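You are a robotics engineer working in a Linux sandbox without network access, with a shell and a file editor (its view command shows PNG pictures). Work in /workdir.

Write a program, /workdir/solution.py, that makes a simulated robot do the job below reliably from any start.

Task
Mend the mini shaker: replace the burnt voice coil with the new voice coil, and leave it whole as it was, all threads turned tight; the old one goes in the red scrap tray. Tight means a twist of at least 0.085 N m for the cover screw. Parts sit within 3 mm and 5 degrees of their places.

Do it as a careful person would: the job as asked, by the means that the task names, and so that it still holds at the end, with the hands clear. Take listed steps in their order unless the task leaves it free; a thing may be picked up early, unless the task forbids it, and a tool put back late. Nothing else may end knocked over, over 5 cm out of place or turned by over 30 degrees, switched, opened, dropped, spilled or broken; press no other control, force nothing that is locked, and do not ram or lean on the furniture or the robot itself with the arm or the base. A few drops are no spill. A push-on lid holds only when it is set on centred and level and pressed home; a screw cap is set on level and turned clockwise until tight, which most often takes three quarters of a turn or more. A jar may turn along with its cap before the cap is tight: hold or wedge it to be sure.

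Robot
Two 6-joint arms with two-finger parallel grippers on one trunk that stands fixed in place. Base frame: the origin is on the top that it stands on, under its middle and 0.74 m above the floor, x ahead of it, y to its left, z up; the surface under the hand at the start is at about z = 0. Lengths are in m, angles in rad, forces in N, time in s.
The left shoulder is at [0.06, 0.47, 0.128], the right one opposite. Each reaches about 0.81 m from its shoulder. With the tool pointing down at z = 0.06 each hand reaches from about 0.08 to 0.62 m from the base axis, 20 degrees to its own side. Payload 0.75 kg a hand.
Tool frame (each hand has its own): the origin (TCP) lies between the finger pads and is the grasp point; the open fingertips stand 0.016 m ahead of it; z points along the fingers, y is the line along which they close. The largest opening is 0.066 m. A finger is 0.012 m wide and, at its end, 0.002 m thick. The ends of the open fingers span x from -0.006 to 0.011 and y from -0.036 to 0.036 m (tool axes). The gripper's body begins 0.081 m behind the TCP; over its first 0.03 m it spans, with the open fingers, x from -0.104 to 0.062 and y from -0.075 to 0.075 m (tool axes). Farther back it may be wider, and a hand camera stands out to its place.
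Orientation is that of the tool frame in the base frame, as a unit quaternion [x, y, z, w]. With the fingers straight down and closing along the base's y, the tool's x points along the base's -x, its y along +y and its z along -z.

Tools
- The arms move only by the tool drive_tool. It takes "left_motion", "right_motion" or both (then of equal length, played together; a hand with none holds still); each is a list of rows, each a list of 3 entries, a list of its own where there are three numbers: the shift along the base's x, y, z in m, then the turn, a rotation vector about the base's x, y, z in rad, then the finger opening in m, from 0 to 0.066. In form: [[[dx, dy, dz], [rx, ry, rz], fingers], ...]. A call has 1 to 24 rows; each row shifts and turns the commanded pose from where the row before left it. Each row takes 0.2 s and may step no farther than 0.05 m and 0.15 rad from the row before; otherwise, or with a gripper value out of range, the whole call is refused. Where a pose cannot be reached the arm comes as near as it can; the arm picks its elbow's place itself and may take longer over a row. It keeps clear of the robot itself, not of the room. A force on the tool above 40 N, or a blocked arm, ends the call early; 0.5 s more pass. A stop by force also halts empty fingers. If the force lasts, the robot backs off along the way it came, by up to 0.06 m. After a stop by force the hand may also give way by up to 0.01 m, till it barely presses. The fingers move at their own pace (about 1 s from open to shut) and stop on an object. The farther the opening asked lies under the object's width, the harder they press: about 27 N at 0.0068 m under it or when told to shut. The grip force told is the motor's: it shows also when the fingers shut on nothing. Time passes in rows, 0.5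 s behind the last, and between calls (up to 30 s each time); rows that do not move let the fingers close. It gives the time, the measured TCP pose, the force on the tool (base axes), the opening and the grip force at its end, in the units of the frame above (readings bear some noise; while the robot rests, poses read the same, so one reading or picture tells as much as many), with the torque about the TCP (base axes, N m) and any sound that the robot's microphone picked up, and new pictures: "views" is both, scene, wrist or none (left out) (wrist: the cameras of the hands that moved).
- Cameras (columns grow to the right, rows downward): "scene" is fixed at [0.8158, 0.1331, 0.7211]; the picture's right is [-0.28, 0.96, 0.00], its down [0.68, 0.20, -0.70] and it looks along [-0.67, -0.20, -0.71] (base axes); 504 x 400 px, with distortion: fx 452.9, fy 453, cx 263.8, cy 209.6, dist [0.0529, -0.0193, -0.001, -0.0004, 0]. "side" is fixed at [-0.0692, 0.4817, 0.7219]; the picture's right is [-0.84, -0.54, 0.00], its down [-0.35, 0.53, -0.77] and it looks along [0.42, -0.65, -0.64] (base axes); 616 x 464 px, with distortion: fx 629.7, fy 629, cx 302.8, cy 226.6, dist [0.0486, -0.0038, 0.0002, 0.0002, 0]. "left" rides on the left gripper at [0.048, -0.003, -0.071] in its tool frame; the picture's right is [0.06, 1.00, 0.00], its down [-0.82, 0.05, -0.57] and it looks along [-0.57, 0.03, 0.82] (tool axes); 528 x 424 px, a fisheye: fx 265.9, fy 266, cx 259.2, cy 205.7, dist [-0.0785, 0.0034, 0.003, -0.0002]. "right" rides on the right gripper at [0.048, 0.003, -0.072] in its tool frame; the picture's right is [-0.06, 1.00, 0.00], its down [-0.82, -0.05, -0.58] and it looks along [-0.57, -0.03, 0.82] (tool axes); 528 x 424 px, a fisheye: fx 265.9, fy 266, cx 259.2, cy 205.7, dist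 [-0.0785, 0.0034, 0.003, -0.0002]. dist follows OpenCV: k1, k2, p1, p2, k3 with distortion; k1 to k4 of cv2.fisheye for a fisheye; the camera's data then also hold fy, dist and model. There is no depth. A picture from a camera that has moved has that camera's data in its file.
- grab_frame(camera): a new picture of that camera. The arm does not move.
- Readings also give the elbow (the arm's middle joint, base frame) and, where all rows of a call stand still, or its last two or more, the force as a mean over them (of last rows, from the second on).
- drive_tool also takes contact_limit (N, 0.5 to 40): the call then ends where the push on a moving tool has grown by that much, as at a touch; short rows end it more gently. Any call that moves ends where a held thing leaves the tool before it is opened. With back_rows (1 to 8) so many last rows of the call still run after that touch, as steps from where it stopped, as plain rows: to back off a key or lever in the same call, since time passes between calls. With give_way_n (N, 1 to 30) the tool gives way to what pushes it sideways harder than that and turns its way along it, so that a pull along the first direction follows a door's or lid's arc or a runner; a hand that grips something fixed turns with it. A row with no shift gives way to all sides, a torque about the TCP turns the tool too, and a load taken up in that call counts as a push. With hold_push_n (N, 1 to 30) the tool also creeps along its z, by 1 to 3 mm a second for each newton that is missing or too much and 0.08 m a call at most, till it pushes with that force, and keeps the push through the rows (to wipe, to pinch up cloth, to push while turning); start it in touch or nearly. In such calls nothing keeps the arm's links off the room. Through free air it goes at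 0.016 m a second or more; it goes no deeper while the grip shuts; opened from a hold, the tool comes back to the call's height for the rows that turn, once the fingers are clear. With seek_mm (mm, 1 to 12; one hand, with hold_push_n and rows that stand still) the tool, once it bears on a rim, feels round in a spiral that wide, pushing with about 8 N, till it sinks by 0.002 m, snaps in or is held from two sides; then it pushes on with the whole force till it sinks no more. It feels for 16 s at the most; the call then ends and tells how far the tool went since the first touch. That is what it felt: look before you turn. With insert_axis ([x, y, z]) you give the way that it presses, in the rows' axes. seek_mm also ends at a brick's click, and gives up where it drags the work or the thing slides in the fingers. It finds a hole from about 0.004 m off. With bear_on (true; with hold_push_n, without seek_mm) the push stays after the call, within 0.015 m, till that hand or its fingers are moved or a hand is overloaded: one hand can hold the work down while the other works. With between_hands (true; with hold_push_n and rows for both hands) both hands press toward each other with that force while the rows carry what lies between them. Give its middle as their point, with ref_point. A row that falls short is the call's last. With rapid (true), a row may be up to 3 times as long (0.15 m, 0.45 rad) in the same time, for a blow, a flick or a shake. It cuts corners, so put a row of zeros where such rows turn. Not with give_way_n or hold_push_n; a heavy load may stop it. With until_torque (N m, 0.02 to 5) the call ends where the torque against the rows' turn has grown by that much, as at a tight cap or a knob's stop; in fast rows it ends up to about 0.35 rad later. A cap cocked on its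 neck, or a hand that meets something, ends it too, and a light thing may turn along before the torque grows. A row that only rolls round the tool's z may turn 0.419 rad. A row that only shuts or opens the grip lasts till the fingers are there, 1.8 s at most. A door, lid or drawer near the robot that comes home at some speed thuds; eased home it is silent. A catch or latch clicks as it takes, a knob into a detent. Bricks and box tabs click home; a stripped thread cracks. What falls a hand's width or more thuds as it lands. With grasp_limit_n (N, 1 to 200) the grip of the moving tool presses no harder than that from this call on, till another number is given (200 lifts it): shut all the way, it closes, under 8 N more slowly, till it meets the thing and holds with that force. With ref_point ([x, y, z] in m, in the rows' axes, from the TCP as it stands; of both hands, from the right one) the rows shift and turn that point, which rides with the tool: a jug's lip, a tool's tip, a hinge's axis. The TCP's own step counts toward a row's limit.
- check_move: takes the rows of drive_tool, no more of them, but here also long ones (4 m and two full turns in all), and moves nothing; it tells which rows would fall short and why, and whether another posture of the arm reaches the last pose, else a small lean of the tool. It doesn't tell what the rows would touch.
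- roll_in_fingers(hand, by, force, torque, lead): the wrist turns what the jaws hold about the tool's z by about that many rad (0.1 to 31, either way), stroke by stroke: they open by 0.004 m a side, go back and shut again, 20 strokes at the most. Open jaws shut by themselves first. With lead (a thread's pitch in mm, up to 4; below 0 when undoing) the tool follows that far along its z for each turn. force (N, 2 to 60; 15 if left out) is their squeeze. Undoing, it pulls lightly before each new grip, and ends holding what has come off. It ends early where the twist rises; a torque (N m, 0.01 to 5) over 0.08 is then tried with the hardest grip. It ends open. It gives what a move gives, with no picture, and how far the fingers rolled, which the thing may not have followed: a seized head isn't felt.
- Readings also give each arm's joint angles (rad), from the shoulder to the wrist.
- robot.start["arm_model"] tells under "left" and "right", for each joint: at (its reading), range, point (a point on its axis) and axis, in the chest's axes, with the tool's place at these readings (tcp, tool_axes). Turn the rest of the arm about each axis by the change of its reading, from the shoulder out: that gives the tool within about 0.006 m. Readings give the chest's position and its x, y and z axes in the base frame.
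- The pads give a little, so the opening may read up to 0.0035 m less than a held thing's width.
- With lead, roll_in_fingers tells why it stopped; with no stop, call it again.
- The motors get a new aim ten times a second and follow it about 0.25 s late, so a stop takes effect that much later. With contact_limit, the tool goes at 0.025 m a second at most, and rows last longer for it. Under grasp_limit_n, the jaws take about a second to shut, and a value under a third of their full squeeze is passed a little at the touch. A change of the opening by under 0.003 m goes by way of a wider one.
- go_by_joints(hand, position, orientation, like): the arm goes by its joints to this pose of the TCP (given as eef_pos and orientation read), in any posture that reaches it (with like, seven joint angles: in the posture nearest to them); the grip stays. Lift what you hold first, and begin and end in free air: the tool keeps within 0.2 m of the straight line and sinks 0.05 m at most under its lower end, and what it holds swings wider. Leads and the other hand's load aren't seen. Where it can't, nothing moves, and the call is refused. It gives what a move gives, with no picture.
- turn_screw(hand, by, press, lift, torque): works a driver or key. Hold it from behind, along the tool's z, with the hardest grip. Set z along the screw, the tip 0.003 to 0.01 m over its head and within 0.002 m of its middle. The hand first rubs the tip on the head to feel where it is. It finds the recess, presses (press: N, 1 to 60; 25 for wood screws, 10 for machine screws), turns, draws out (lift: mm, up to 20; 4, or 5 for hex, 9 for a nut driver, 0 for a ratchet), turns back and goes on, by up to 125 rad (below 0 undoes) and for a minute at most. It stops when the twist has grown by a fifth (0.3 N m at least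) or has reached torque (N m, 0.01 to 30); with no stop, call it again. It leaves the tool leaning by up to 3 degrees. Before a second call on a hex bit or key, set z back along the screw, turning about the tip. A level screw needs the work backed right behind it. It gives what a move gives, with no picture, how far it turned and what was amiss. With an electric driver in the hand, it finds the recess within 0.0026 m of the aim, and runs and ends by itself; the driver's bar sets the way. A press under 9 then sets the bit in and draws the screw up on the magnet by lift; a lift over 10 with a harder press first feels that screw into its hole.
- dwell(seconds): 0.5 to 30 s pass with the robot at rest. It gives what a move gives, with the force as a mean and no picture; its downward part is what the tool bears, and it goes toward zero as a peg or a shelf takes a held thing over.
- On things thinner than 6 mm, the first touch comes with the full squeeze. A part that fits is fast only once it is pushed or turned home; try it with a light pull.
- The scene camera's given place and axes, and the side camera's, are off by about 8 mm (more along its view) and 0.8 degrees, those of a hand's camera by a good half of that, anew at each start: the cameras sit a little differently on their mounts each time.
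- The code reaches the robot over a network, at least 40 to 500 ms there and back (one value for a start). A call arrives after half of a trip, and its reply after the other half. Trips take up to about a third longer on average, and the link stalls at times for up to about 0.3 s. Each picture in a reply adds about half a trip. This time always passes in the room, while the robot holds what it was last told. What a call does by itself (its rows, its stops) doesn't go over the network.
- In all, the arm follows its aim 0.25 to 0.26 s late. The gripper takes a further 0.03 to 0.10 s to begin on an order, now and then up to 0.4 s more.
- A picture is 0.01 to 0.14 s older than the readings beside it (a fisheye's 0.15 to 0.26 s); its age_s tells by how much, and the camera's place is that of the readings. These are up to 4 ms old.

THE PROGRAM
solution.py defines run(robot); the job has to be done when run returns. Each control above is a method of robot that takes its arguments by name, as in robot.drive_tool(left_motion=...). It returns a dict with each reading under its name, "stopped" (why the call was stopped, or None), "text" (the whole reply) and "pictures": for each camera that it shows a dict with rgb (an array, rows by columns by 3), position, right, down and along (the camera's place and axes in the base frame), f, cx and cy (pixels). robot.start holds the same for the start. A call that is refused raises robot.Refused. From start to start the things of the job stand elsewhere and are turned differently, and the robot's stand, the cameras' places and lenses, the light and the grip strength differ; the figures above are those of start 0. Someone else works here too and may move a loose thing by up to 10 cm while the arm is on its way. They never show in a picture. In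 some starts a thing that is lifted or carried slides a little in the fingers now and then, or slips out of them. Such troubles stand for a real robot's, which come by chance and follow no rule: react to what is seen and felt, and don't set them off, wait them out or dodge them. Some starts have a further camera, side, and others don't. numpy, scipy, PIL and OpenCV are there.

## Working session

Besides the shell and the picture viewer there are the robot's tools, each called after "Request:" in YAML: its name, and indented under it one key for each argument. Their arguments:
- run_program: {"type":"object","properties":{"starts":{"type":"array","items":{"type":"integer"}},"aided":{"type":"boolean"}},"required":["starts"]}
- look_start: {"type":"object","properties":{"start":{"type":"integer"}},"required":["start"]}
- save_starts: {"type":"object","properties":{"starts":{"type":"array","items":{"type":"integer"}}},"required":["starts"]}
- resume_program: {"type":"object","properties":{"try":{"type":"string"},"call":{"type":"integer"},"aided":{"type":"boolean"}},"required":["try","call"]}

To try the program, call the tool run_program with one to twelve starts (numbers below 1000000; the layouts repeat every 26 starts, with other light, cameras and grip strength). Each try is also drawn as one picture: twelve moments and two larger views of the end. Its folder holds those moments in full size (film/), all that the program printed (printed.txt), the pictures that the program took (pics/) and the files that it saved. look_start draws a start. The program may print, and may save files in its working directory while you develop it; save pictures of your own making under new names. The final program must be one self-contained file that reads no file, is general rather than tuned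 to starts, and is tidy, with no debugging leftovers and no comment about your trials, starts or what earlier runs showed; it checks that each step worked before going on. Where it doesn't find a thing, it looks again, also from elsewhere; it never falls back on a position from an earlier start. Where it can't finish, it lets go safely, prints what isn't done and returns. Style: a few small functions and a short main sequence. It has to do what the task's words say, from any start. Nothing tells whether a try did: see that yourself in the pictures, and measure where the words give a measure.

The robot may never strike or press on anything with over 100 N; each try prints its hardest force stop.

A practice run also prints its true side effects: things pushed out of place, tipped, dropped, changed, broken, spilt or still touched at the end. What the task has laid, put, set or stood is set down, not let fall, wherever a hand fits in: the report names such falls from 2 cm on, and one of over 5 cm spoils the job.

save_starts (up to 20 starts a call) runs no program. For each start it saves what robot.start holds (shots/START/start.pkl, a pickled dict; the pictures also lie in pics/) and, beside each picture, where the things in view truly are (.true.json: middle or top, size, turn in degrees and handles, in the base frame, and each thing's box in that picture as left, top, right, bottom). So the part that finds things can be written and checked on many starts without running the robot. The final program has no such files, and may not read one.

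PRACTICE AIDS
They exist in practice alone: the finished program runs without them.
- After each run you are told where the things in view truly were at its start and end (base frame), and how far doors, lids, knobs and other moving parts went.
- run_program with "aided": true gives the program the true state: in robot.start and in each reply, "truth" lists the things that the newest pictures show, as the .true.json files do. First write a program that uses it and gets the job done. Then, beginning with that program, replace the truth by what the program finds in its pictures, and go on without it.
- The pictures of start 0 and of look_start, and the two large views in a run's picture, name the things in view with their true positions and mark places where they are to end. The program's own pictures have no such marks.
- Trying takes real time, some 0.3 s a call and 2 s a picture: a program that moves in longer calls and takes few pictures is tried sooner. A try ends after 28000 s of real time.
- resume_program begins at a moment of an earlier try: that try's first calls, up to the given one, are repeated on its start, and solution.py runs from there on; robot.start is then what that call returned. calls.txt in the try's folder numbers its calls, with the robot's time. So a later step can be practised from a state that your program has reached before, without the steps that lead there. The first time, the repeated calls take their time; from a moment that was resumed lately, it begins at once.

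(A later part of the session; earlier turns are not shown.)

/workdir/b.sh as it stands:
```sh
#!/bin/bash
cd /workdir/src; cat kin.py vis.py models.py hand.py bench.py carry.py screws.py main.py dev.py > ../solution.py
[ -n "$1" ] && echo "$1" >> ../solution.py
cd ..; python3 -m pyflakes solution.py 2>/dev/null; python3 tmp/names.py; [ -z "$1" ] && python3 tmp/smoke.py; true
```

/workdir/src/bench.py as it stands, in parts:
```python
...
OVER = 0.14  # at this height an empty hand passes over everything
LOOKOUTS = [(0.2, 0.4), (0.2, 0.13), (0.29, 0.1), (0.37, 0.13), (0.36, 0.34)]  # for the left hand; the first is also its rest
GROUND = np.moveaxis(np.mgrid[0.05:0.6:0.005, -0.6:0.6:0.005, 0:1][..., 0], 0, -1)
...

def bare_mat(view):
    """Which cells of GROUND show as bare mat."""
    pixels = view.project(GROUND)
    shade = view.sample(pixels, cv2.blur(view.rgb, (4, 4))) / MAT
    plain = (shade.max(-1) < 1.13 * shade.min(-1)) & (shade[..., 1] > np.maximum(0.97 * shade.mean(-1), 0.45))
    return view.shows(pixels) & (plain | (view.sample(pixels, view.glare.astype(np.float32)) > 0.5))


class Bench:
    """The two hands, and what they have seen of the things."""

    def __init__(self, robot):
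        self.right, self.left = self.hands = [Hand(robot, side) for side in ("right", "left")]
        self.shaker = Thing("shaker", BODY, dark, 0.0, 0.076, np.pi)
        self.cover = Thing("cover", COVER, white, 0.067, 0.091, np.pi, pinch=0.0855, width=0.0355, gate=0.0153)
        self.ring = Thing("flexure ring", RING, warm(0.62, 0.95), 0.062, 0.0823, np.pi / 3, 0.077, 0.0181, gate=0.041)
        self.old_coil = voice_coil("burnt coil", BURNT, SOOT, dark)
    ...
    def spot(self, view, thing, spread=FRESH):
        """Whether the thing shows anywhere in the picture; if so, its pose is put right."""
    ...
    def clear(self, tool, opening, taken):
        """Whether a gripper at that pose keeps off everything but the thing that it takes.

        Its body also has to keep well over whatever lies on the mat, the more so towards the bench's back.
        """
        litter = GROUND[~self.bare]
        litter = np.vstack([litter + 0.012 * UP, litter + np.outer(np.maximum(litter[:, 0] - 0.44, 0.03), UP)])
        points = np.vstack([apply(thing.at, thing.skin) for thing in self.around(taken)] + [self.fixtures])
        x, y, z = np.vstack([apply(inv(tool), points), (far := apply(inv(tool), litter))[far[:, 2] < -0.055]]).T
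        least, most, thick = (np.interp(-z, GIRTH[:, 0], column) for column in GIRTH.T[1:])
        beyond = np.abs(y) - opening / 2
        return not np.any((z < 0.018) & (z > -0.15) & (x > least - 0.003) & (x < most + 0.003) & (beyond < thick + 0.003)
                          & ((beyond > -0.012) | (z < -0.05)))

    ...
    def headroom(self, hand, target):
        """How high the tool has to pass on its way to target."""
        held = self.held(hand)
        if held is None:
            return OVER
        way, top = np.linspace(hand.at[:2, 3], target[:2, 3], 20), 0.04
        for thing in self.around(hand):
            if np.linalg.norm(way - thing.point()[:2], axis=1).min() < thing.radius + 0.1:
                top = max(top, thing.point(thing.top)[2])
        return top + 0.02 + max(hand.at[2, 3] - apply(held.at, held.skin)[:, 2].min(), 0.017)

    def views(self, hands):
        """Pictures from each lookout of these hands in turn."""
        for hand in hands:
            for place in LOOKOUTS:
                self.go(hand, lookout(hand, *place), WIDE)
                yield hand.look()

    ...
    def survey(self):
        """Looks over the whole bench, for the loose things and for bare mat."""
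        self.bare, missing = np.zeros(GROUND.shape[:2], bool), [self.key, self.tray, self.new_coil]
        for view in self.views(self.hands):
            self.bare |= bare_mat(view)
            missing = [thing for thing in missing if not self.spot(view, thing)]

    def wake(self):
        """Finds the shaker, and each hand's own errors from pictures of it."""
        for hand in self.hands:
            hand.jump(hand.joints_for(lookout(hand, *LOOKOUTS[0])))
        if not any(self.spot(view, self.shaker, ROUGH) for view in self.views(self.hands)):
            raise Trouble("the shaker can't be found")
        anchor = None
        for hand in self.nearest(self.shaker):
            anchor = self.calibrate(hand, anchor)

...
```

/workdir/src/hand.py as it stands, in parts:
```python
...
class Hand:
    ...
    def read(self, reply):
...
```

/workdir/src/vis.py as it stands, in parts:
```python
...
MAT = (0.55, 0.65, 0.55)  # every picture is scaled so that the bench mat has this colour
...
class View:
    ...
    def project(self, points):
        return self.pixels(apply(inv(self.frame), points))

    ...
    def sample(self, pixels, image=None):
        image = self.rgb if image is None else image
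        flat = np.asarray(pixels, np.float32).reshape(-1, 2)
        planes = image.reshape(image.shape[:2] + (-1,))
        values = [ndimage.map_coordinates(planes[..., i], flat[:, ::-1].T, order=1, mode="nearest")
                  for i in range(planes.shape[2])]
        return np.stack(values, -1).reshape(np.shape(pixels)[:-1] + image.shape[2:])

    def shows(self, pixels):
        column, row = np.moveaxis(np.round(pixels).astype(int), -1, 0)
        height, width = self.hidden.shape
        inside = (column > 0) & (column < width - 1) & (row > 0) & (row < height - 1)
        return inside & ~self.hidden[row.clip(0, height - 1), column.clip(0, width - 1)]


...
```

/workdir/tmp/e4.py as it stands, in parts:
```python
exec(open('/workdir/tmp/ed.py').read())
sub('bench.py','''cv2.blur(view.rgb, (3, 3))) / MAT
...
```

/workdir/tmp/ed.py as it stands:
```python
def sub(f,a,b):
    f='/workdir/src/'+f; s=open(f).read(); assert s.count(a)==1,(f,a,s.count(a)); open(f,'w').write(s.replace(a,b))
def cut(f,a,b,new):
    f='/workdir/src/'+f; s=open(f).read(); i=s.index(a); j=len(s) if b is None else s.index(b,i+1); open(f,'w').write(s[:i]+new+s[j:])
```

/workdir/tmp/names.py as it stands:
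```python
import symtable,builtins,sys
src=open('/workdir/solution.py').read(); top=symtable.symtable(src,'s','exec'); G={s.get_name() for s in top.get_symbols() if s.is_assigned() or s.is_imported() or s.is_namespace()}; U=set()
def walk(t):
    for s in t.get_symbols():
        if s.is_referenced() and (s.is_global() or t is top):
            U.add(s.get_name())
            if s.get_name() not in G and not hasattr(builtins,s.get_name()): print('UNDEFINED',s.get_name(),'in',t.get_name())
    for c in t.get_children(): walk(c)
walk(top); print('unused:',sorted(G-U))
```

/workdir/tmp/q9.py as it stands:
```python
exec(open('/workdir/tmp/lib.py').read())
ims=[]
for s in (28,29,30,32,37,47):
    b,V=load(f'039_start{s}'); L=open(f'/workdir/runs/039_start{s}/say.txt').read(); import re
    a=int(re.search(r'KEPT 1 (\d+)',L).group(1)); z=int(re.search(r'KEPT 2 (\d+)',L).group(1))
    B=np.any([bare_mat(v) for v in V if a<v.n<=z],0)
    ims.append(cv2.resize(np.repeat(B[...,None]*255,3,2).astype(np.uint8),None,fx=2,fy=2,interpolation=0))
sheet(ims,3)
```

View /workdir/tmp/m.png

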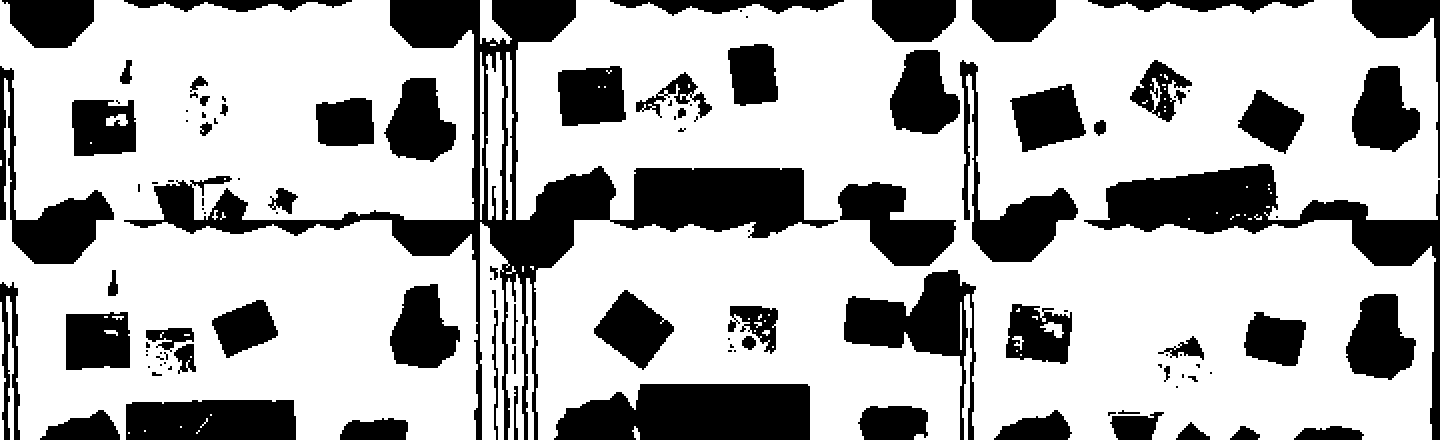

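```bash
cd /workdir && cat > tmp/e5.py <<'E'
exec(open('/workdir/tmp/ed.py').read())
cut('bench.py','def bare_mat','class Bench','''def bare_mat(view):
    """For each cell of GROUND: 1 if it shows as bare mat, -1 if as something else, 0 if not at all."""
    pixels = view.project(GROUND)
    shade = view.sample(pixels, cv2.blur(view.rgb, (4, 4))) / MAT
    plain = (shade.max(-1) < 1.13 * shade.min(-1)) & (shade[..., 1] > np.maximum(0.97 * shade.mean(-1), 0.45))
    return np.where(plain, 1, -1) * (view.shows(pixels) & (view.sample(pixels, view.glare.astype(np.float32)) < 0.5))


''')
cut('bench.py','        self.bare, missing','    def wake','''        votes, missing = 0, [self.key, self.tray, self.new_coil]
        for view in self.views(self.hands):
            votes += bare_mat(view)
            missing = [thing for thing in missing if not self.spot(view, thing)]
        self.bare = (votes > 0) & (GROUND[..., 0] < BACK)

''')
sub('bench.py','litter[:, 0] - 0.44, 0.03','litter[:, 0] - BACK, 0.03')
sub('bench.py','LOOKOUTS = [','BACK = 0.45  # beyond this, the bench is left alone\nLOOKOUTS = [')
sub('bench.py','thing.radius + 0.1:','thing.radius + 0.1 + 0.15 * abs(target[2, 0]):')
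E
python3 tmp/e5.py; sed -i 's/B=np.any(\[bare_mat(v) for v in V if a<v.n<=z\],0)/B=np.sum([bare_mat(v) for v in V if a<v.n<=z],0)>0/' tmp/q9.py; python3 tmp/q9.py; ./b.sh | head -3
```

```text
unused: ['DOWEL_Y', 'resume', 'truth']
Not done: finding the shaker, looking over the bench, undoing the first screw, undoing the second screw, taking the cover off, taking the flexure ring out, scrapping the burnt coil, fitting the new coil, fitting the flexure ring, fitting the cover, running the first screw in, running the second screw in, tightening the first screw, tightening the second screw, putting the key back.
screw, undoing the second screw, taking the cover off, taking the flexure ring out, scrapping the burnt coil, fitting the new coil, fitting the flexure ring, fitting the cover, running the first screw in, running the second screw in, tightening the first screw, tightening the second screw, putting the key back.
```

View /workdir/tmp/m.png

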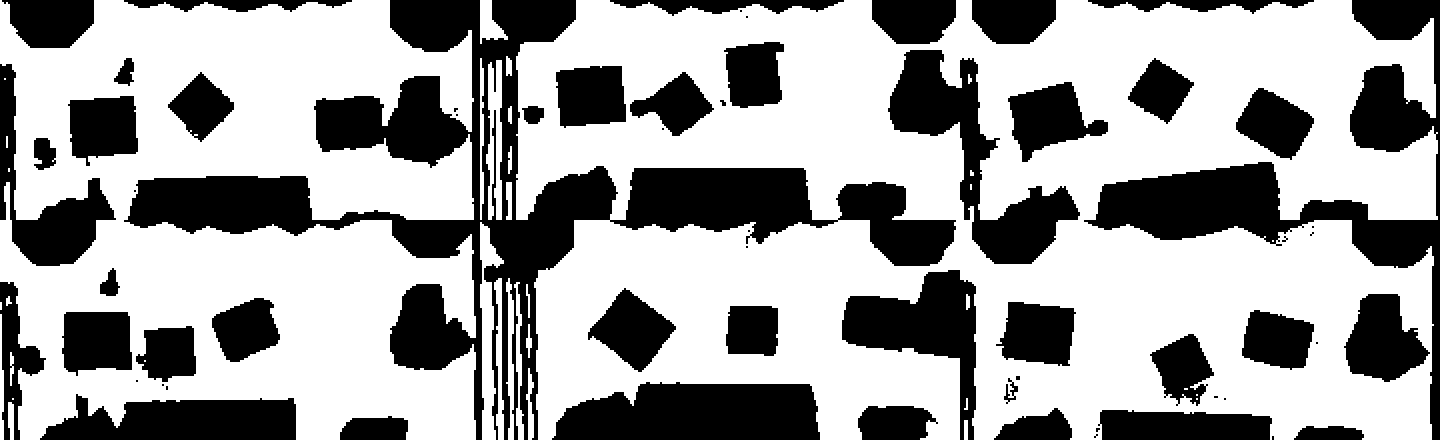

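Request:
run_program:
  starts: [54,55,58,73,56,52,53,57,59,60,61,62]

```text
start 54: the program ran to its end; ended at 3208 s after 1898 calls; force stops 0; side effects: none; picture: runs/041_start54/film.png
truly, at the start (base frame, m): mini shaker body middle [0.306, -0.099, 0.038], turned -134.0 degrees; new voice coil middle [0.218, -0.283, 0.012], turned 170.0 degrees; flexure ring middle [0.306, -0.099, 0.072], turned -134.0 degrees; shaker cover middle [0.306, -0.099, 0.079], turned -134.0 degrees; cover screw middle [0.337, -0.067, 0.07], turned -134.0 degrees; cover screw middle [0.276, -0.131, 0.07], turned -134.0 degrees; burnt voice coil middle [0.306, -0.099, 0.074], turned -134.0 degrees; red scrap tray top [0.342, 0.258, 0.004], turned -86.0 degrees; t-handle hex key middle [0.379, -0.379, 0.059], turned 4.0 degrees; red scrap tray middle [0.342, 0.258, 0.015], turned -86.0 degrees; shaker leaflet middle [0.58, -0.046, 0.133], turned -88.0 degrees; spares board middle [0.357, -0.34, 0.02], turned -86.0 degrees; red shop towel middle [0.62, 0.306, 0.023], its own corners [[0.692, 0.294, 0.011], [0.677, 0.224, 0.001], [0.648, 0.249, 0.02], [0.576, 0.405, 0.001]], 21% lying open; blue shop towel middle [0.35, 0.438, 0.016], its own corners [[0.361, 0.476, 0.001], [0.429, 0.432, 0.019], [0.403, 0.453, 0.019], [0.229, 0.484, 0.001]], 29% lying open
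truly, at the end (base frame, m): mini shaker body middle [0.305, -0.099, 0.038], turned -133.0 degrees; new voice coil middle [0.306, -0.098, 0.074], turned -28.0 degrees; flexure ring middle [0.306, -0.098, 0.072], turned -133.0 degrees; shaker cover middle [0.305, -0.099, 0.079], turned -133.0 degrees; cover screw middle [0.335, -0.067, 0.07], turned -4.0 degrees; cover screw middle [0.275, -0.131, 0.07], turned 60.0 degrees; burnt voice coil middle [0.344, 0.26, 0.035], turned -103.0 degrees; red scrap tray top [0.342, 0.258, 0.004], turned -86.0 degrees; t-handle hex key middle [0.376, -0.38, 0.059], turned 2.0 degrees; blue shop towel middle [0.35, 0.438, 0.016], its own corners [[0.361, 0.476, 0.001], [0.429, 0.432, 0.019], [0.403, 0.453, 0.019], [0.229, 0.484, 0.001]], 29% lying open; spares board middle [0.354, -0.341, 0.02], turned -88.0 degrees; red plug middle [0.219, -0.572, 0.007], turned 90.0 degrees; yellow plug middle [0.219, -0.596, 0.007], turned 90.0 degrees; red scrap tray middle [0.342, 0.258, 0.015], turned -86.0 degrees; green plug middle [0.219, -0.62, 0.007], turned 90.0 degrees; blue plug middle [0.219, -0.64, 0.007], turned -90.0 degrees
Not done: putting the key back.

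start 55: the program ran to its end; ended at 907 s after 597 calls; force stops 0; side effects: none; picture: runs/041_start55/film.png
truly, at the start (base frame, m): mini shaker body middle [0.316, -0.108, 0.038], turned -53.0 degrees; new voice coil middle [0.318, -0.187, 0.016], turned 8.0 degrees; flexure ring middle [0.316, -0.108, 0.072], turned -53.0 degrees; shaker cover middle [0.316, -0.108, 0.079], turned -53.0 degrees; cover screw middle [0.289, -0.073, 0.07], turned -53.0 degrees; cover screw middle [0.343, -0.143, 0.07], turned -53.0 degrees; burnt voice coil middle [0.316, -0.108, 0.074], turned -53.0 degrees; red scrap tray top [0.242, 0.074, 0.004], turned -173.0 degrees; t-handle hex key middle [0.318, -0.366, 0.059], turned 5.0 degrees; red scrap tray middle [0.242, 0.074, 0.015], turned -173.0 degrees; spares board middle [0.295, -0.328, 0.02], turned -85.0 degrees; shaker leaflet middle [0.571, -0.011, 0.133], turned -90.0 degrees; orange t-shirt middle [0.571, -0.377, 0.03], its own corners (two of the hem, then the upper outer ends) [[0.539, -0.388, 0.009], [0.564, -0.395, 0.001], [0.629, -0.463, 0.001], [0.544, -0.277, 0.002]], the middle of its top edge [0.614, -0.36, 0.002], 22% lying open; red lead middle [0.412, -0.521, 0.003]; yellow lead middle [0.412, -0.544, 0.003]; red plug middle [0.169, -0.522, 0.007], turned 90.0 degrees
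truly, at the end (base frame, m): mini shaker body middle [0.315, -0.112, 0.038], turned -56.0 degrees; new voice coil middle [0.169, -0.326, 0.012], turned -34.0 degrees; flexure ring middle [0.165, -0.064, 0.01], turned -35.0 degrees; shaker cover middle [0.148, -0.201, 0.012], turned -38.0 degrees; cover screw middle [0.114, -0.173, 0.011], turned 116.0 degrees; cover screw middle [0.183, -0.227, 0.011], turned 107.0 degrees; burnt voice coil middle [0.242, 0.074, 0.035], turned -45.0 degrees; red scrap tray top [0.242, 0.074, 0.004], turned -173.0 degrees; t-handle hex key middle [0.318, -0.366, 0.059], turned 5.0 degrees; spares board middle [0.295, -0.328, 0.02], turned -85.0 degrees; blue shop towel middle [0.3, 0.488, 0.016], its own corners [[0.311, 0.526, 0.001], [0.379, 0.483, 0.019], [0.353, 0.503, 0.019], [0.179, 0.534, 0.001]], 29% lying open; red plug middle [0.169, -0.522, 0.007], turned 90.0 degrees; yellow plug middle [0.169, -0.546, 0.007], turned 90.0 degrees; green plug middle [0.169, -0.57, 0.007], turned 90.0 degrees; blue plug middle [0.169, -0.59, 0.007], turned -90.0 degrees; white plug middle [0.169, -0.618, 0.007], turned 90.0 degrees
Not done: fitting the new coil, fitting the flexure ring, fitting the cover, running the first screw in, running the second screw in, tightening the first screw, tightening the second screw, putting the key back.

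start 58: the program ran to its end; ended at 704 s after 374 calls; force stops 0; side effects: none; picture: runs/041_start58/film.png
truly, at the start (base frame, m): mini shaker body middle [0.383, -0.185, 0.038], turned -87.0 degrees; new voice coil middle [0.206, -0.325, 0.012], turned 98.0 degrees; flexure ring middle [0.383, -0.185, 0.072], turned -87.0 degrees; shaker cover middle [0.383, -0.185, 0.079], turned -87.0 degrees; cover screw middle [0.38, -0.141, 0.07], turned -87.0 degrees; cover screw middle [0.385, -0.229, 0.07], turned -87.0 degrees; burnt voice coil middle [0.383, -0.185, 0.074], turned -87.0 degrees; red scrap tray top [0.327, 0.002, 0.004], turned 112.0 degrees; t-handle hex key middle [0.37, -0.405, 0.059], turned 0.0 degrees; red scrap tray middle [0.327, 0.002, 0.015], turned 112.0 degrees; spares board middle [0.35, -0.365, 0.02], turned -90.0 degrees; orange t-shirt middle [0.621, -0.427, 0.03], its own corners (two of the hem, then the upper outer ends) [[0.589, -0.438, 0.009], [0.614, -0.445, 0.001], [0.679, -0.513, 0.001], [0.594, -0.327, 0.002]], the middle of its top edge [0.664, -0.41, 0.002], 22% lying open; shaker leaflet middle [0.601, -0.088, 0.133], turned -90.0 degrees; red lead middle [0.462, -0.571, 0.003]; yellow lead middle [0.462, -0.595, 0.003]; green lead middle [0.462, -0.618, 0.003]
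truly, at the end (base frame, m): mini shaker body middle [0.383, -0.185, 0.038], turned -87.0 degrees; new voice coil middle [0.221, -0.445, 0.012], turned 112.0 degrees; flexure ring middle [0.26, -0.257, 0.01], turned -81.0 degrees; shaker cover middle [0.198, -0.166, 0.012], turned -63.0 degrees; cover screw middle [0.177, -0.128, 0.011], turned 108.0 degrees; cover screw middle [0.218, -0.206, 0.011], turned 143.0 degrees; burnt voice coil middle [0.326, 0.0, 0.035], turned -70.0 degrees; red scrap tray top [0.327, 0.002, 0.004], turned 112.0 degrees; t-handle hex key middle [0.368, -0.405, 0.059], turned -1.0 degrees; blue shop towel middle [0.35, 0.438, 0.016], its own corners [[0.361, 0.476, 0.001], [0.429, 0.432, 0.019], [0.403, 0.453, 0.019], [0.229, 0.484, 0.001]], 29% lying open; spares board middle [0.35, -0.365, 0.02], turned -90.0 degrees; red plug middle [0.219, -0.572, 0.007], turned 90.0 degrees; yellow plug middle [0.219, -0.596, 0.007], turned 90.0 degrees; green plug middle [0.219, -0.62, 0.007], turned 90.0 degrees; blue plug middle [0.219, -0.64, 0.007], turned -90.0 degrees; white plug middle [0.219, -0.668, 0.007], turned 90.0 degrees
Not done: fitting the new coil, fitting the flexure ring, fitting the cover, running the first screw in, running the second screw in, tightening the first screw, tightening the second screw, putting the key back.

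start 73: the program ran to its end; ended at 1979 s after 1328 calls; force stops 0; side effects: none; picture: runs/041_start73/film.png
truly, at the start (base frame, m): mini shaker body middle [0.41, -0.047, 0.038], turned -62.0 degrees; new voice coil middle [0.291, -0.385, 0.039], turned 82.0 degrees; flexure ring middle [0.41, -0.047, 0.072], turned -62.0 degrees; shaker cover middle [0.41, -0.047, 0.079], turned -62.0 degrees; cover screw middle [0.389, -0.008, 0.07], turned -62.0 degrees; cover screw middle [0.43, -0.086, 0.07], turned -62.0 degrees; burnt voice coil middle [0.41, -0.047, 0.074], turned -62.0 degrees; red scrap tray top [0.341, 0.181, 0.004], turned -102.0 degrees; red scrap tray middle [0.341, 0.181, 0.015], turned -102.0 degrees; shaker leaflet middle [0.626, -0.038, 0.133], turned -92.0 degrees; t-handle hex key middle [0.35, -0.443, 0.059], turned -7.0 degrees; spares board middle [0.335, -0.401, 0.02], turned -97.0 degrees; blue shop towel middle [0.35, 0.438, 0.016], its own corners [[0.361, 0.476, 0.001], [0.429, 0.432, 0.019], [0.403, 0.453, 0.019], [0.229, 0.484, 0.001]], 29% lying open; red shop towel middle [0.62, 0.306, 0.023], its own corners [[0.692, 0.294, 0.011], [0.677, 0.224, 0.001], [0.648, 0.249, 0.02], [0.576, 0.405, 0.001]], 21% lying open
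truly, at the end (base frame, m): mini shaker body middle [0.405, -0.046, 0.038], turned -57.0 degrees; new voice coil middle [0.405, -0.046, 0.074], turned 112.0 degrees; flexure ring middle [0.405, -0.046, 0.072], turned -56.0 degrees; shaker cover middle [0.406, -0.045, 0.079], turned -57.0 degrees; cover screw middle [0.381, -0.009, 0.07], turned 54.0 degrees; cover screw middle [0.429, -0.083, 0.07], turned 106.0 degrees; burnt voice coil middle [0.344, 0.18, 0.035], turned -53.0 degrees; red scrap tray top [0.342, 0.181, 0.004], turned -102.0 degrees; t-handle hex key middle [0.322, -0.447, 0.059], turned -7.0 degrees; spares board middle [0.315, -0.402, 0.02], turned -108.0 degrees; blue shop towel middle [0.35, 0.438, 0.016], its own corners [[0.361, 0.476, 0.001], [0.429, 0.432, 0.019], [0.403, 0.453, 0.019], [0.229, 0.484, 0.001]], 29% lying open; red plug middle [0.219, -0.572, 0.007], turned 90.0 degrees; yellow plug middle [0.219, -0.596, 0.007], turned 90.0 degrees; green plug middle [0.219, -0.62, 0.007], turned 90.0 degrees; blue plug middle [0.219, -0.64, 0.007], turned -90.0 degrees; white plug middle [0.219, -0.668, 0.007], turned 90.0 degrees
Not done: putting the key back.

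start 56: the program ran to its end; ended at 4156 s after 2322 calls; force stops 0; side effects: none; picture: runs/041_start56/film.png
truly, at the start (base frame, m): mini shaker body middle [0.286, -0.109, 0.038], turned -123.0 degrees; new voice coil middle [0.375, -0.261, 0.031], turned -23.0 degrees; flexure ring middle [0.286, -0.109, 0.072], turned -123.0 degrees; shaker cover middle [0.286, -0.109, 0.079], turned -123.0 degrees; cover screw middle [0.31, -0.072, 0.07], turned -123.0 degrees; cover screw middle [0.262, -0.146, 0.07], turned -123.0 degrees; burnt voice coil middle [0.286, -0.109, 0.074], turned -123.0 degrees; red scrap tray top [0.365, 0.165, 0.004], turned -121.0 degrees; red scrap tray middle [0.365, 0.165, 0.015], turned -121.0 degrees; shaker leaflet middle [0.587, -0.033, 0.133], turned -82.0 degrees; t-handle hex key middle [0.376, -0.424, 0.059], turned 14.0 degrees; spares board middle [0.347, -0.39, 0.02], turned -76.0 degrees; red shop towel middle [0.62, 0.306, 0.023], its own corners [[0.692, 0.294, 0.011], [0.677, 0.224, 0.001], [0.648, 0.249, 0.02], [0.576, 0.405, 0.001]], 21% lying open; blue shop towel middle [0.35, 0.438, 0.016], its own corners [[0.361, 0.476, 0.001], [0.429, 0.432, 0.019], [0.403, 0.453, 0.019], [0.229, 0.484, 0.001]], 29% lying open
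truly, at the end (base frame, m): mini shaker body middle [0.273, -0.129, 0.038], turned -130.0 degrees; new voice coil middle [0.273, -0.128, 0.074], turned -7.0 degrees; flexure ring middle [0.273, -0.128, 0.072], turned -132.0 degrees; shaker cover middle [0.273, -0.129, 0.079], turned -130.0 degrees; cover screw middle [0.301, -0.095, 0.07], turned -11.0 degrees; cover screw middle [0.245, -0.162, 0.07], turned -18.0 degrees; burnt voice coil middle [0.368, 0.164, 0.035], turned -96.0 degrees; red scrap tray top [0.365, 0.165, 0.004], turned -121.0 degrees; t-handle hex key middle [0.375, -0.424, 0.059], turned 13.0 degrees; blue shop towel middle [0.35, 0.438, 0.016], its own corners [[0.361, 0.476, 0.001], [0.429, 0.432, 0.019], [0.403, 0.453, 0.019], [0.229, 0.484, 0.001]], 29% lying open; spares board middle [0.346, -0.39, 0.02], turned -77.0 degrees; red plug middle [0.219, -0.572, 0.007], turned 90.0 degrees; yellow plug middle [0.219, -0.596, 0.007], turned 90.0 degrees; green plug middle [0.219, -0.62, 0.007], turned 90.0 degrees; blue plug middle [0.219, -0.64, 0.007], turned -90.0 degrees; white plug middle [0.219, -0.668, 0.007], turned 90.0 degrees
The shaker is mended.

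start 52: the program ran to its end; ended at 1425 s after 877 calls; force stops 0; side effects: none; picture: runs/041_start52/film.png
truly, at the start (base frame, m): mini shaker body middle [0.27, -0.082, 0.038], turned -85.0 degrees; new voice coil middle [0.413, -0.189, 0.031], turned -14.0 degrees; flexure ring middle [0.27, -0.082, 0.072], turned -85.0 degrees; shaker cover middle [0.27, -0.082, 0.079], turned -85.0 degrees; cover screw middle [0.266, -0.038, 0.07], turned -85.0 degrees; cover screw middle [0.274, -0.126, 0.07], turned -85.0 degrees; burnt voice coil middle [0.27, -0.082, 0.074], turned -85.0 degrees; red scrap tray top [0.381, 0.163, 0.004], turned -81.0 degrees; t-handle hex key middle [0.373, -0.444, 0.059], turned 6.0 degrees; spares board middle [0.349, -0.406, 0.02], turned -84.0 degrees; red scrap tray middle [0.381, 0.163, 0.015], turned -81.0 degrees; orange t-shirt middle [0.621, -0.427, 0.03], its own corners (two of the hem, then the upper outer ends) [[0.589, -0.438, 0.009], [0.614, -0.445, 0.001], [0.679, -0.513, 0.001], [0.594, -0.327, 0.002]], the middle of its top edge [0.664, -0.41, 0.002], 22% lying open; shaker leaflet middle [0.581, -0.051, 0.133], turned -96.0 degrees; red lead middle [0.462, -0.571, 0.003]; yellow lead middle [0.462, -0.595, 0.003]; green lead middle [0.462, -0.618, 0.003]
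truly, at the end (base frame, m): mini shaker body middle [0.27, -0.082, 0.038], turned -85.0 degrees; new voice coil middle [0.269, -0.083, 0.074], turned 14.0 degrees; flexure ring middle [0.27, -0.083, 0.072], turned -85.0 degrees; shaker cover middle [0.27, -0.082, 0.079], turned -85.0 degrees; cover screw middle [0.266, -0.038, 0.07], turned 74.0 degrees; cover screw middle [0.273, -0.126, 0.07], turned 72.0 degrees; burnt voice coil middle [0.381, 0.163, 0.035], turned -58.0 degrees; red scrap tray top [0.382, 0.163, 0.004], turned -81.0 degrees; t-handle hex key middle [0.37, -0.444, 0.059], turned 7.0 degrees; spares board middle [0.348, -0.406, 0.02], turned -84.0 degrees; blue shop towel middle [0.35, 0.438, 0.016], its own corners [[0.361, 0.476, 0.001], [0.429, 0.432, 0.019], [0.403, 0.453, 0.019], [0.229, 0.484, 0.001]], 29% lying open; red plug middle [0.219, -0.572, 0.007], turned 90.0 degrees; yellow plug middle [0.219, -0.596, 0.007], turned 90.0 degrees; green plug middle [0.219, -0.62, 0.007], turned 90.0 degrees; blue plug middle [0.219, -0.64, 0.007], turned -90.0 degrees; white plug middle [0.219, -0.668, 0.007], turned 90.0 degrees
The shaker is mended.

start 53: the program ran to its end; ended at 902 s after 605 calls; force stops 0; side effects: none; picture: runs/041_start53/film.png
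truly, at the start (base frame, m): mini shaker body middle [0.32, -0.047, 0.038], turned -74.0 degrees; new voice coil middle [0.219, -0.269, 0.031], turned -129.0 degrees; flexure ring middle [0.32, -0.047, 0.072], turned -74.0 degrees; shaker cover middle [0.32, -0.047, 0.079], turned -74.0 degrees; cover screw middle [0.309, -0.004, 0.07], turned -74.0 degrees; cover screw middle [0.332, -0.089, 0.07], turned -74.0 degrees; burnt voice coil middle [0.32, -0.047, 0.074], turned -74.0 degrees; red scrap tray top [0.416, 0.288, 0.004], turned -73.0 degrees; t-handle hex key middle [0.386, -0.364, 0.059], turned -23.0 degrees; spares board middle [0.383, -0.32, 0.02], turned -113.0 degrees; red scrap tray middle [0.416, 0.288, 0.015], turned -73.0 degrees; shaker leaflet middle [0.626, 0.029, 0.133], turned -90.0 degrees; blue shop towel middle [0.35, 0.488, 0.016], its own corners [[0.361, 0.526, 0.001], [0.429, 0.482, 0.019], [0.403, 0.503, 0.019], [0.229, 0.534, 0.001]], 29% lying open; orange t-shirt middle [0.621, -0.377, 0.03], its own corners (two of the hem, then the upper outer ends) [[0.589, -0.388, 0.009], [0.614, -0.395, 0.001], [0.679, -0.463, 0.001], [0.594, -0.277, 0.002]], the middle of its top edge [0.664, -0.36, 0.002], 22% lying open; red shop towel middle [0.62, 0.356, 0.023], its own corners [[0.692, 0.344, 0.011], [0.677, 0.274, 0.001], [0.648, 0.299, 0.02], [0.576, 0.455, 0.001]], 21% lying open
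truly, at the end (base frame, m): mini shaker body middle [0.319, -0.049, 0.038], turned -76.0 degrees; new voice coil middle [0.319, -0.048, 0.074], turned -124.0 degrees; flexure ring middle [0.319, -0.048, 0.072], turned -76.0 degrees; shaker cover middle [0.32, -0.048, 0.079], turned -76.0 degrees; cover screw middle [0.318, -0.011, 0.079], turned 51.0 degrees; cover screw middle [0.27, -0.162, 0.004], turned -98.0 degrees; burnt voice coil middle [0.418, 0.288, 0.035], turned -40.0 degrees; red scrap tray top [0.416, 0.288, 0.004], turned -73.0 degrees; t-handle hex key middle [0.386, -0.364, 0.059], turned -23.0 degrees; red plug middle [0.219, -0.522, 0.007], turned 90.0 degrees; yellow plug middle [0.219, -0.546, 0.007], turned 90.0 degrees; blue shop towel middle [0.35, 0.488, 0.016], its own corners [[0.361, 0.526, 0.001], [0.429, 0.482, 0.019], [0.403, 0.503, 0.019], [0.229, 0.534, 0.001]], 29% lying open; green plug middle [0.219, -0.57, 0.007], turned 90.0 degrees; blue plug middle [0.219, -0.59, 0.007], turned -90.0 degrees; white plug middle [0.219, -0.618, 0.007], turned 90.0 degrees; spares board middle [0.383, -0.32, 0.02], turned -113.0 degrees
Not done: running the first screw in, running the second screw in, tightening the first screw, tightening the second screw, putting the key back.

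start 57: the program ran to its end; ended at 762 s after 373 calls; force stops 0; side effects: none; picture: runs/041_start57/film.png
truly, at the start (base frame, m): mini shaker body middle [0.359, -0.158, 0.038], turned -99.0 degrees; new voice coil middle [0.361, -0.045, 0.031], turned -100.0 degrees; flexure ring middle [0.359, -0.158, 0.072], turned -99.0 degrees; shaker cover middle [0.359, -0.158, 0.079], turned -99.0 degrees; cover screw middle [0.366, -0.114, 0.07], turned -99.0 degrees; cover screw middle [0.352, -0.201, 0.07], turned -99.0 degrees; burnt voice coil middle [0.359, -0.158, 0.074], turned -99.0 degrees; red scrap tray top [0.379, 0.267, 0.004], turned -76.0 degrees; t-handle hex key middle [0.359, -0.428, 0.059], turned -1.0 degrees; spares board middle [0.34, -0.388, 0.02], turned -91.0 degrees; shaker leaflet middle [0.595, -0.076, 0.133], turned -88.0 degrees; red scrap tray middle [0.379, 0.267, 0.015], turned -76.0 degrees; orange t-shirt middle [0.621, -0.427, 0.03], its own corners (two of the hem, then the upper outer ends) [[0.589, -0.438, 0.009], [0.614, -0.445, 0.001], [0.679, -0.513, 0.001], [0.594, -0.327, 0.002]], the middle of its top edge [0.664, -0.41, 0.002], 22% lying open; red lead middle [0.462, -0.571, 0.003]; yellow lead middle [0.462, -0.595, 0.003]; red plug middle [0.219, -0.572, 0.007], turned 90.0 degrees
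truly, at the end (base frame, m): mini shaker body middle [0.358, -0.16, 0.038], turned -101.0 degrees; new voice coil middle [0.361, -0.045, 0.031], turned -100.0 degrees; flexure ring middle [0.224, -0.253, 0.01], turned -95.0 degrees; shaker cover middle [0.178, -0.108, 0.012], turned -75.0 degrees; cover screw middle [0.167, -0.066, 0.011], turned 116.0 degrees; cover screw middle [0.189, -0.151, 0.011], turned 148.0 degrees; burnt voice coil middle [0.357, -0.16, 0.074], turned -101.0 degrees; red scrap tray top [0.379, 0.267, 0.004], turned -76.0 degrees; t-handle hex key middle [0.359, -0.428, 0.059], turned -1.0 degrees; spares board middle [0.34, -0.388, 0.02], turned -91.0 degrees; blue shop towel middle [0.35, 0.438, 0.016], its own corners [[0.361, 0.476, 0.001], [0.429, 0.432, 0.019], [0.403, 0.453, 0.019], [0.229, 0.484, 0.001]], 29% lying open; red plug middle [0.219, -0.572, 0.007], turned 90.0 degrees; yellow plug middle [0.219, -0.596, 0.007], turned 90.0 degrees; green plug middle [0.219, -0.62, 0.007], turned 90.0 degrees; red scrap tray middle [0.379, 0.267, 0.015], turned -76.0 degrees; blue plug middle [0.219, -0.64, 0.007], turned -90.0 degrees
Not done: scrapping the burnt coil, fitting the new coil, fitting the flexure ring, fitting the cover, running the first screw in, running the second screw in, tightening the first screw, tightening the second screw, putting the key back.

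start 59: the program ran to its end; ended at 4262 s after 2400 calls; force stops 0; side effects: none; picture: runs/041_start59/film.png
truly, at the start (base frame, m): mini shaker body middle [0.301, -0.003, 0.038], turned -78.0 degrees; new voice coil middle [0.2, -0.236, 0.031], turned -80.0 degrees; flexure ring middle [0.301, -0.003, 0.072], turned -78.0 degrees; shaker cover middle [0.301, -0.003, 0.079], turned -78.0 degrees; cover screw middle [0.291, 0.04, 0.07], turned -78.0 degrees; cover screw middle [0.31, -0.046, 0.07], turned -78.0 degrees; burnt voice coil middle [0.301, -0.003, 0.074], turned -78.0 degrees; red scrap tray top [0.306, 0.339, 0.004], turned -85.0 degrees; t-handle hex key middle [0.353, -0.298, 0.059], turned -2.0 degrees; red scrap tray middle [0.306, 0.339, 0.015], turned -85.0 degrees; spares board middle [0.335, -0.257, 0.02], turned -92.0 degrees; shaker leaflet middle [0.556, 0.027, 0.133], turned -87.0 degrees; blue shop towel middle [0.3, 0.538, 0.016], its own corners [[0.311, 0.576, 0.001], [0.379, 0.533, 0.019], [0.353, 0.553, 0.019], [0.179, 0.584, 0.001]], 29% lying open; red shop towel middle [0.57, 0.406, 0.023], its own corners [[0.642, 0.394, 0.011], [0.627, 0.324, 0.001], [0.599, 0.349, 0.02], [0.526, 0.505, 0.001]], 21% lying open
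truly, at the end (base frame, m): mini shaker body middle [0.302, -0.003, 0.038], turned -79.0 degrees; new voice coil middle [0.302, -0.002, 0.074], turned -76.0 degrees; flexure ring middle [0.301, -0.003, 0.072], turned -78.0 degrees; shaker cover middle [0.302, -0.003, 0.079], turned -79.0 degrees; cover screw middle [0.293, 0.04, 0.07], turned 13.0 degrees; cover screw middle [0.31, -0.046, 0.07], turned 108.0 degrees; burnt voice coil middle [0.306, 0.339, 0.035], turned -39.0 degrees; red scrap tray top [0.306, 0.339, 0.004], turned -85.0 degrees; t-handle hex key middle [0.357, -0.296, 0.059], turned -1.0 degrees; red plug middle [0.169, -0.472, 0.007], turned 90.0 degrees; yellow plug middle [0.169, -0.496, 0.007], turned 90.0 degrees; green plug middle [0.169, -0.52, 0.007], turned 90.0 degrees; red scrap tray middle [0.306, 0.339, 0.015], turned -85.0 degrees; blue plug middle [0.169, -0.54, 0.007], turned -90.0 degrees; blue shop towel middle [0.3, 0.538, 0.016], its own corners [[0.311, 0.576, 0.001], [0.379, 0.533, 0.019], [0.353, 0.553, 0.019], [0.179, 0.584, 0.001]], 29% lying open; white plug middle [0.169, -0.568, 0.007], turned 90.0 degrees
The shaker is mended.

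start 60: the program ran to its end; ended at 1698 s after 1259 calls; force stops 0; side effects: none; picture: runs/041_start60/film.png
truly, at the start (base frame, m): mini shaker body middle [0.33, -0.09, 0.038], turned -58.0 degrees; new voice coil middle [0.356, -0.283, 0.039], turned 172.0 degrees; flexure ring middle [0.33, -0.09, 0.072], turned -58.0 degrees; shaker cover middle [0.33, -0.09, 0.079], turned -58.0 degrees; cover screw middle [0.307, -0.053, 0.07], turned -58.0 degrees; cover screw middle [0.354, -0.127, 0.07], turned -58.0 degrees; burnt voice coil middle [0.33, -0.09, 0.074], turned -58.0 degrees; red scrap tray top [0.258, 0.074, 0.004], turned -177.0 degrees; t-handle hex key middle [0.343, -0.394, 0.059], turned -6.0 degrees; red scrap tray middle [0.258, 0.074, 0.015], turned -177.0 degrees; spares board middle [0.328, -0.352, 0.02], turned -96.0 degrees; shaker leaflet middle [0.548, -0.024, 0.133], turned -92.0 degrees; orange t-shirt middle [0.571, -0.377, 0.03], its own corners (two of the hem, then the upper outer ends) [[0.539, -0.388, 0.009], [0.564, -0.395, 0.001], [0.629, -0.463, 0.001], [0.544, -0.277, 0.002]], the middle of its top edge [0.614, -0.36, 0.002], 22% lying open; red lead middle [0.412, -0.521, 0.003]; yellow lead middle [0.412, -0.544, 0.003]; red shop towel middle [0.57, 0.356, 0.023], its own corners [[0.642, 0.344, 0.011], [0.627, 0.274, 0.001], [0.598, 0.299, 0.02], [0.526, 0.455, 0.001]], 21% lying open
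truly, at the end (base frame, m): mini shaker body middle [0.314, -0.095, 0.038], turned -55.0 degrees; new voice coil middle [0.314, -0.095, 0.074], turned -164.0 degrees; shaker cover middle [0.314, -0.095, 0.079], turned -55.0 degrees; cover screw middle [0.289, -0.059, 0.07], turned 79.0 degrees; cover screw middle [0.339, -0.131, 0.07], turned 38.0 degrees; burnt voice coil middle [0.258, 0.077, 0.035], turned -36.0 degrees; red scrap tray top [0.258, 0.074, 0.004], turned -177.0 degrees; t-handle hex key middle [0.341, -0.395, 0.059], turned -6.0 degrees; blue shop towel middle [0.3, 0.488, 0.016], its own corners [[0.311, 0.526, 0.001], [0.379, 0.483, 0.019], [0.353, 0.503, 0.019], [0.179, 0.534, 0.001]], 29% lying open; red plug middle [0.169, -0.522, 0.007], turned 90.0 degrees; spares board middle [0.325, -0.352, 0.02], turned -98.0 degrees; yellow plug middle [0.169, -0.546, 0.007], turned 90.0 degrees; green plug middle [0.169, -0.57, 0.007], turned 90.0 degrees; blue plug middle [0.169, -0.59, 0.007], turned -90.0 degrees; white plug middle [0.169, -0.618, 0.007], turned 90.0 degrees; red lead middle [0.412, -0.521, 0.003]
The shaker is mended.

start 61: the program ran to its end; ended at 1817 s after 1176 calls; force stops 0; side effects: none; picture: runs/041_start61/film.png
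truly, at the start (base frame, m): mini shaker body middle [0.306, -0.02, 0.038], turned -61.0 degrees; new voice coil middle [0.347, -0.273, 0.031], turned 132.0 degrees; flexure ring middle [0.306, -0.02, 0.072], turned -61.0 degrees; shaker cover middle [0.306, -0.02, 0.079], turned -61.0 degrees; cover screw middle [0.284, 0.018, 0.07], turned -61.0 degrees; cover screw middle [0.327, -0.058, 0.07], turned -61.0 degrees; burnt voice coil middle [0.306, -0.02, 0.074], turned -61.0 degrees; red scrap tray top [0.342, 0.218, 0.004], turned -66.0 degrees; red scrap tray middle [0.342, 0.218, 0.015], turned -66.0 degrees; blue shop towel middle [0.35, 0.438, 0.016], its own corners [[0.361, 0.476, 0.001], [0.429, 0.432, 0.019], [0.403, 0.453, 0.019], [0.229, 0.484, 0.001]], 29% lying open; shaker leaflet middle [0.614, -0.097, 0.133], turned -87.0 degrees; red shop towel middle [0.62, 0.306, 0.023], its own corners [[0.692, 0.294, 0.011], [0.677, 0.224, 0.001], [0.648, 0.249, 0.02], [0.576, 0.405, 0.001]], 21% lying open; t-handle hex key middle [0.323, -0.436, 0.059], turned -11.0 degrees; spares board middle [0.312, -0.392, 0.02], turned -101.0 degrees
truly, at the end (base frame, m): mini shaker body middle [0.305, -0.022, 0.038], turned -62.0 degrees; new voice coil middle [0.306, -0.022, 0.074], turned 159.0 degrees; flexure ring middle [0.306, -0.022, 0.072], turned -62.0 degrees; shaker cover middle [0.305, -0.021, 0.079], turned -62.0 degrees; cover screw middle [0.285, 0.017, 0.07], turned -106.0 degrees; cover screw middle [0.326, -0.061, 0.07], turned 65.0 degrees; burnt voice coil middle [0.342, 0.218, 0.035], turned -39.0 degrees; red scrap tray top [0.342, 0.218, 0.004], turned -66.0 degrees; t-handle hex key middle [0.323, -0.437, 0.059], turned -12.0 degrees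; spares board middle [0.311, -0.392, 0.02], turned -102.0 degrees; red plug middle [0.219, -0.572, 0.007], turned 90.0 degrees; blue shop towel middle [0.35, 0.438, 0.016], its own corners [[0.361, 0.476, 0.001], [0.429, 0.432, 0.019], [0.403, 0.453, 0.019], [0.229, 0.484, 0.001]], 29% lying open; yellow plug middle [0.219, -0.596, 0.007], turned 90.0 degrees; green plug middle [0.219, -0.62, 0.007], turned 90.0 degrees; blue plug middle [0.219, -0.64, 0.007], turned -90.0 degrees; red scrap tray middle [0.342, 0.218, 0.015], turned -66.0 degrees
The shaker is mended.

start 62: the program ran to its end; ended at 3556 s after 2231 calls; force stops 0; side effects: none; picture: runs/041_start62/film.png
truly, at the start (base frame, m): mini shaker body middle [0.29, -0.147, 0.038], turned -44.0 degrees; new voice coil middle [0.378, -0.305, 0.039], turned 71.0 degrees; flexure ring middle [0.29, -0.147, 0.072], turned -44.0 degrees; shaker cover middle [0.29, -0.147, 0.079], turned -44.0 degrees; cover screw middle [0.259, -0.117, 0.07], turned -44.0 degrees; cover screw middle [0.322, -0.178, 0.07], turned -44.0 degrees; burnt voice coil middle [0.29, -0.147, 0.074], turned -44.0 degrees; red scrap tray top [0.307, 0.179, 0.004], turned -107.0 degrees; t-handle hex key middle [0.369, -0.377, 0.059], turned 16.0 degrees; spares board middle [0.338, -0.344, 0.02], turned -74.0 degrees; red scrap tray middle [0.307, 0.179, 0.015], turned -107.0 degrees; shaker leaflet middle [0.56, -0.061, 0.133], turned -89.0 degrees; orange t-shirt middle [0.571, -0.427, 0.03], its own corners (two of the hem, then the upper outer ends) [[0.539, -0.438, 0.009], [0.564, -0.445, 0.001], [0.629, -0.513, 0.001], [0.544, -0.327, 0.002]], the middle of its top edge [0.614, -0.41, 0.002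], 22% lying open; red lead middle [0.412, -0.571, 0.003]; yellow lead middle [0.412, -0.594, 0.003]; green lead middle [0.412, -0.618, 0.003]
truly, at the end (base frame, m): mini shaker body middle [0.276, -0.152, 0.038], turned -37.0 degrees; new voice coil middle [0.276, -0.152, 0.074], turned 106.0 degrees; flexure ring middle [0.276, -0.151, 0.072], turned -37.0 degrees; shaker cover middle [0.277, -0.151, 0.079], turned -37.0 degrees; cover screw middle [0.241, -0.125, 0.07], turned 83.0 degrees; cover screw middle [0.311, -0.178, 0.07], turned 122.0 degrees; burnt voice coil middle [0.31, 0.176, 0.035], turned -23.0 degrees; red scrap tray top [0.307, 0.179, 0.004], turned -107.0 degrees; t-handle hex key middle [0.363, -0.38, 0.059], turned 16.0 degrees; blue shop towel middle [0.3, 0.438, 0.016], its own corners [[0.311, 0.476, 0.001], [0.379, 0.433, 0.019], [0.353, 0.453, 0.019], [0.179, 0.484, 0.001]], 29% lying open; spares board middle [0.333, -0.346, 0.02], turned -76.0 degrees; red plug middle [0.169, -0.572, 0.007], turned 90.0 degrees; yellow plug middle [0.169, -0.596, 0.007], turned 90.0 degrees; green plug middle [0.169, -0.62, 0.007], turned 90.0 degrees; blue plug middle [0.169, -0.64, 0.007], turned -90.0 degrees; red scrap tray middle [0.307, 0.179, 0.015], turned -107.0 degrees
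The shaker is mended.
```

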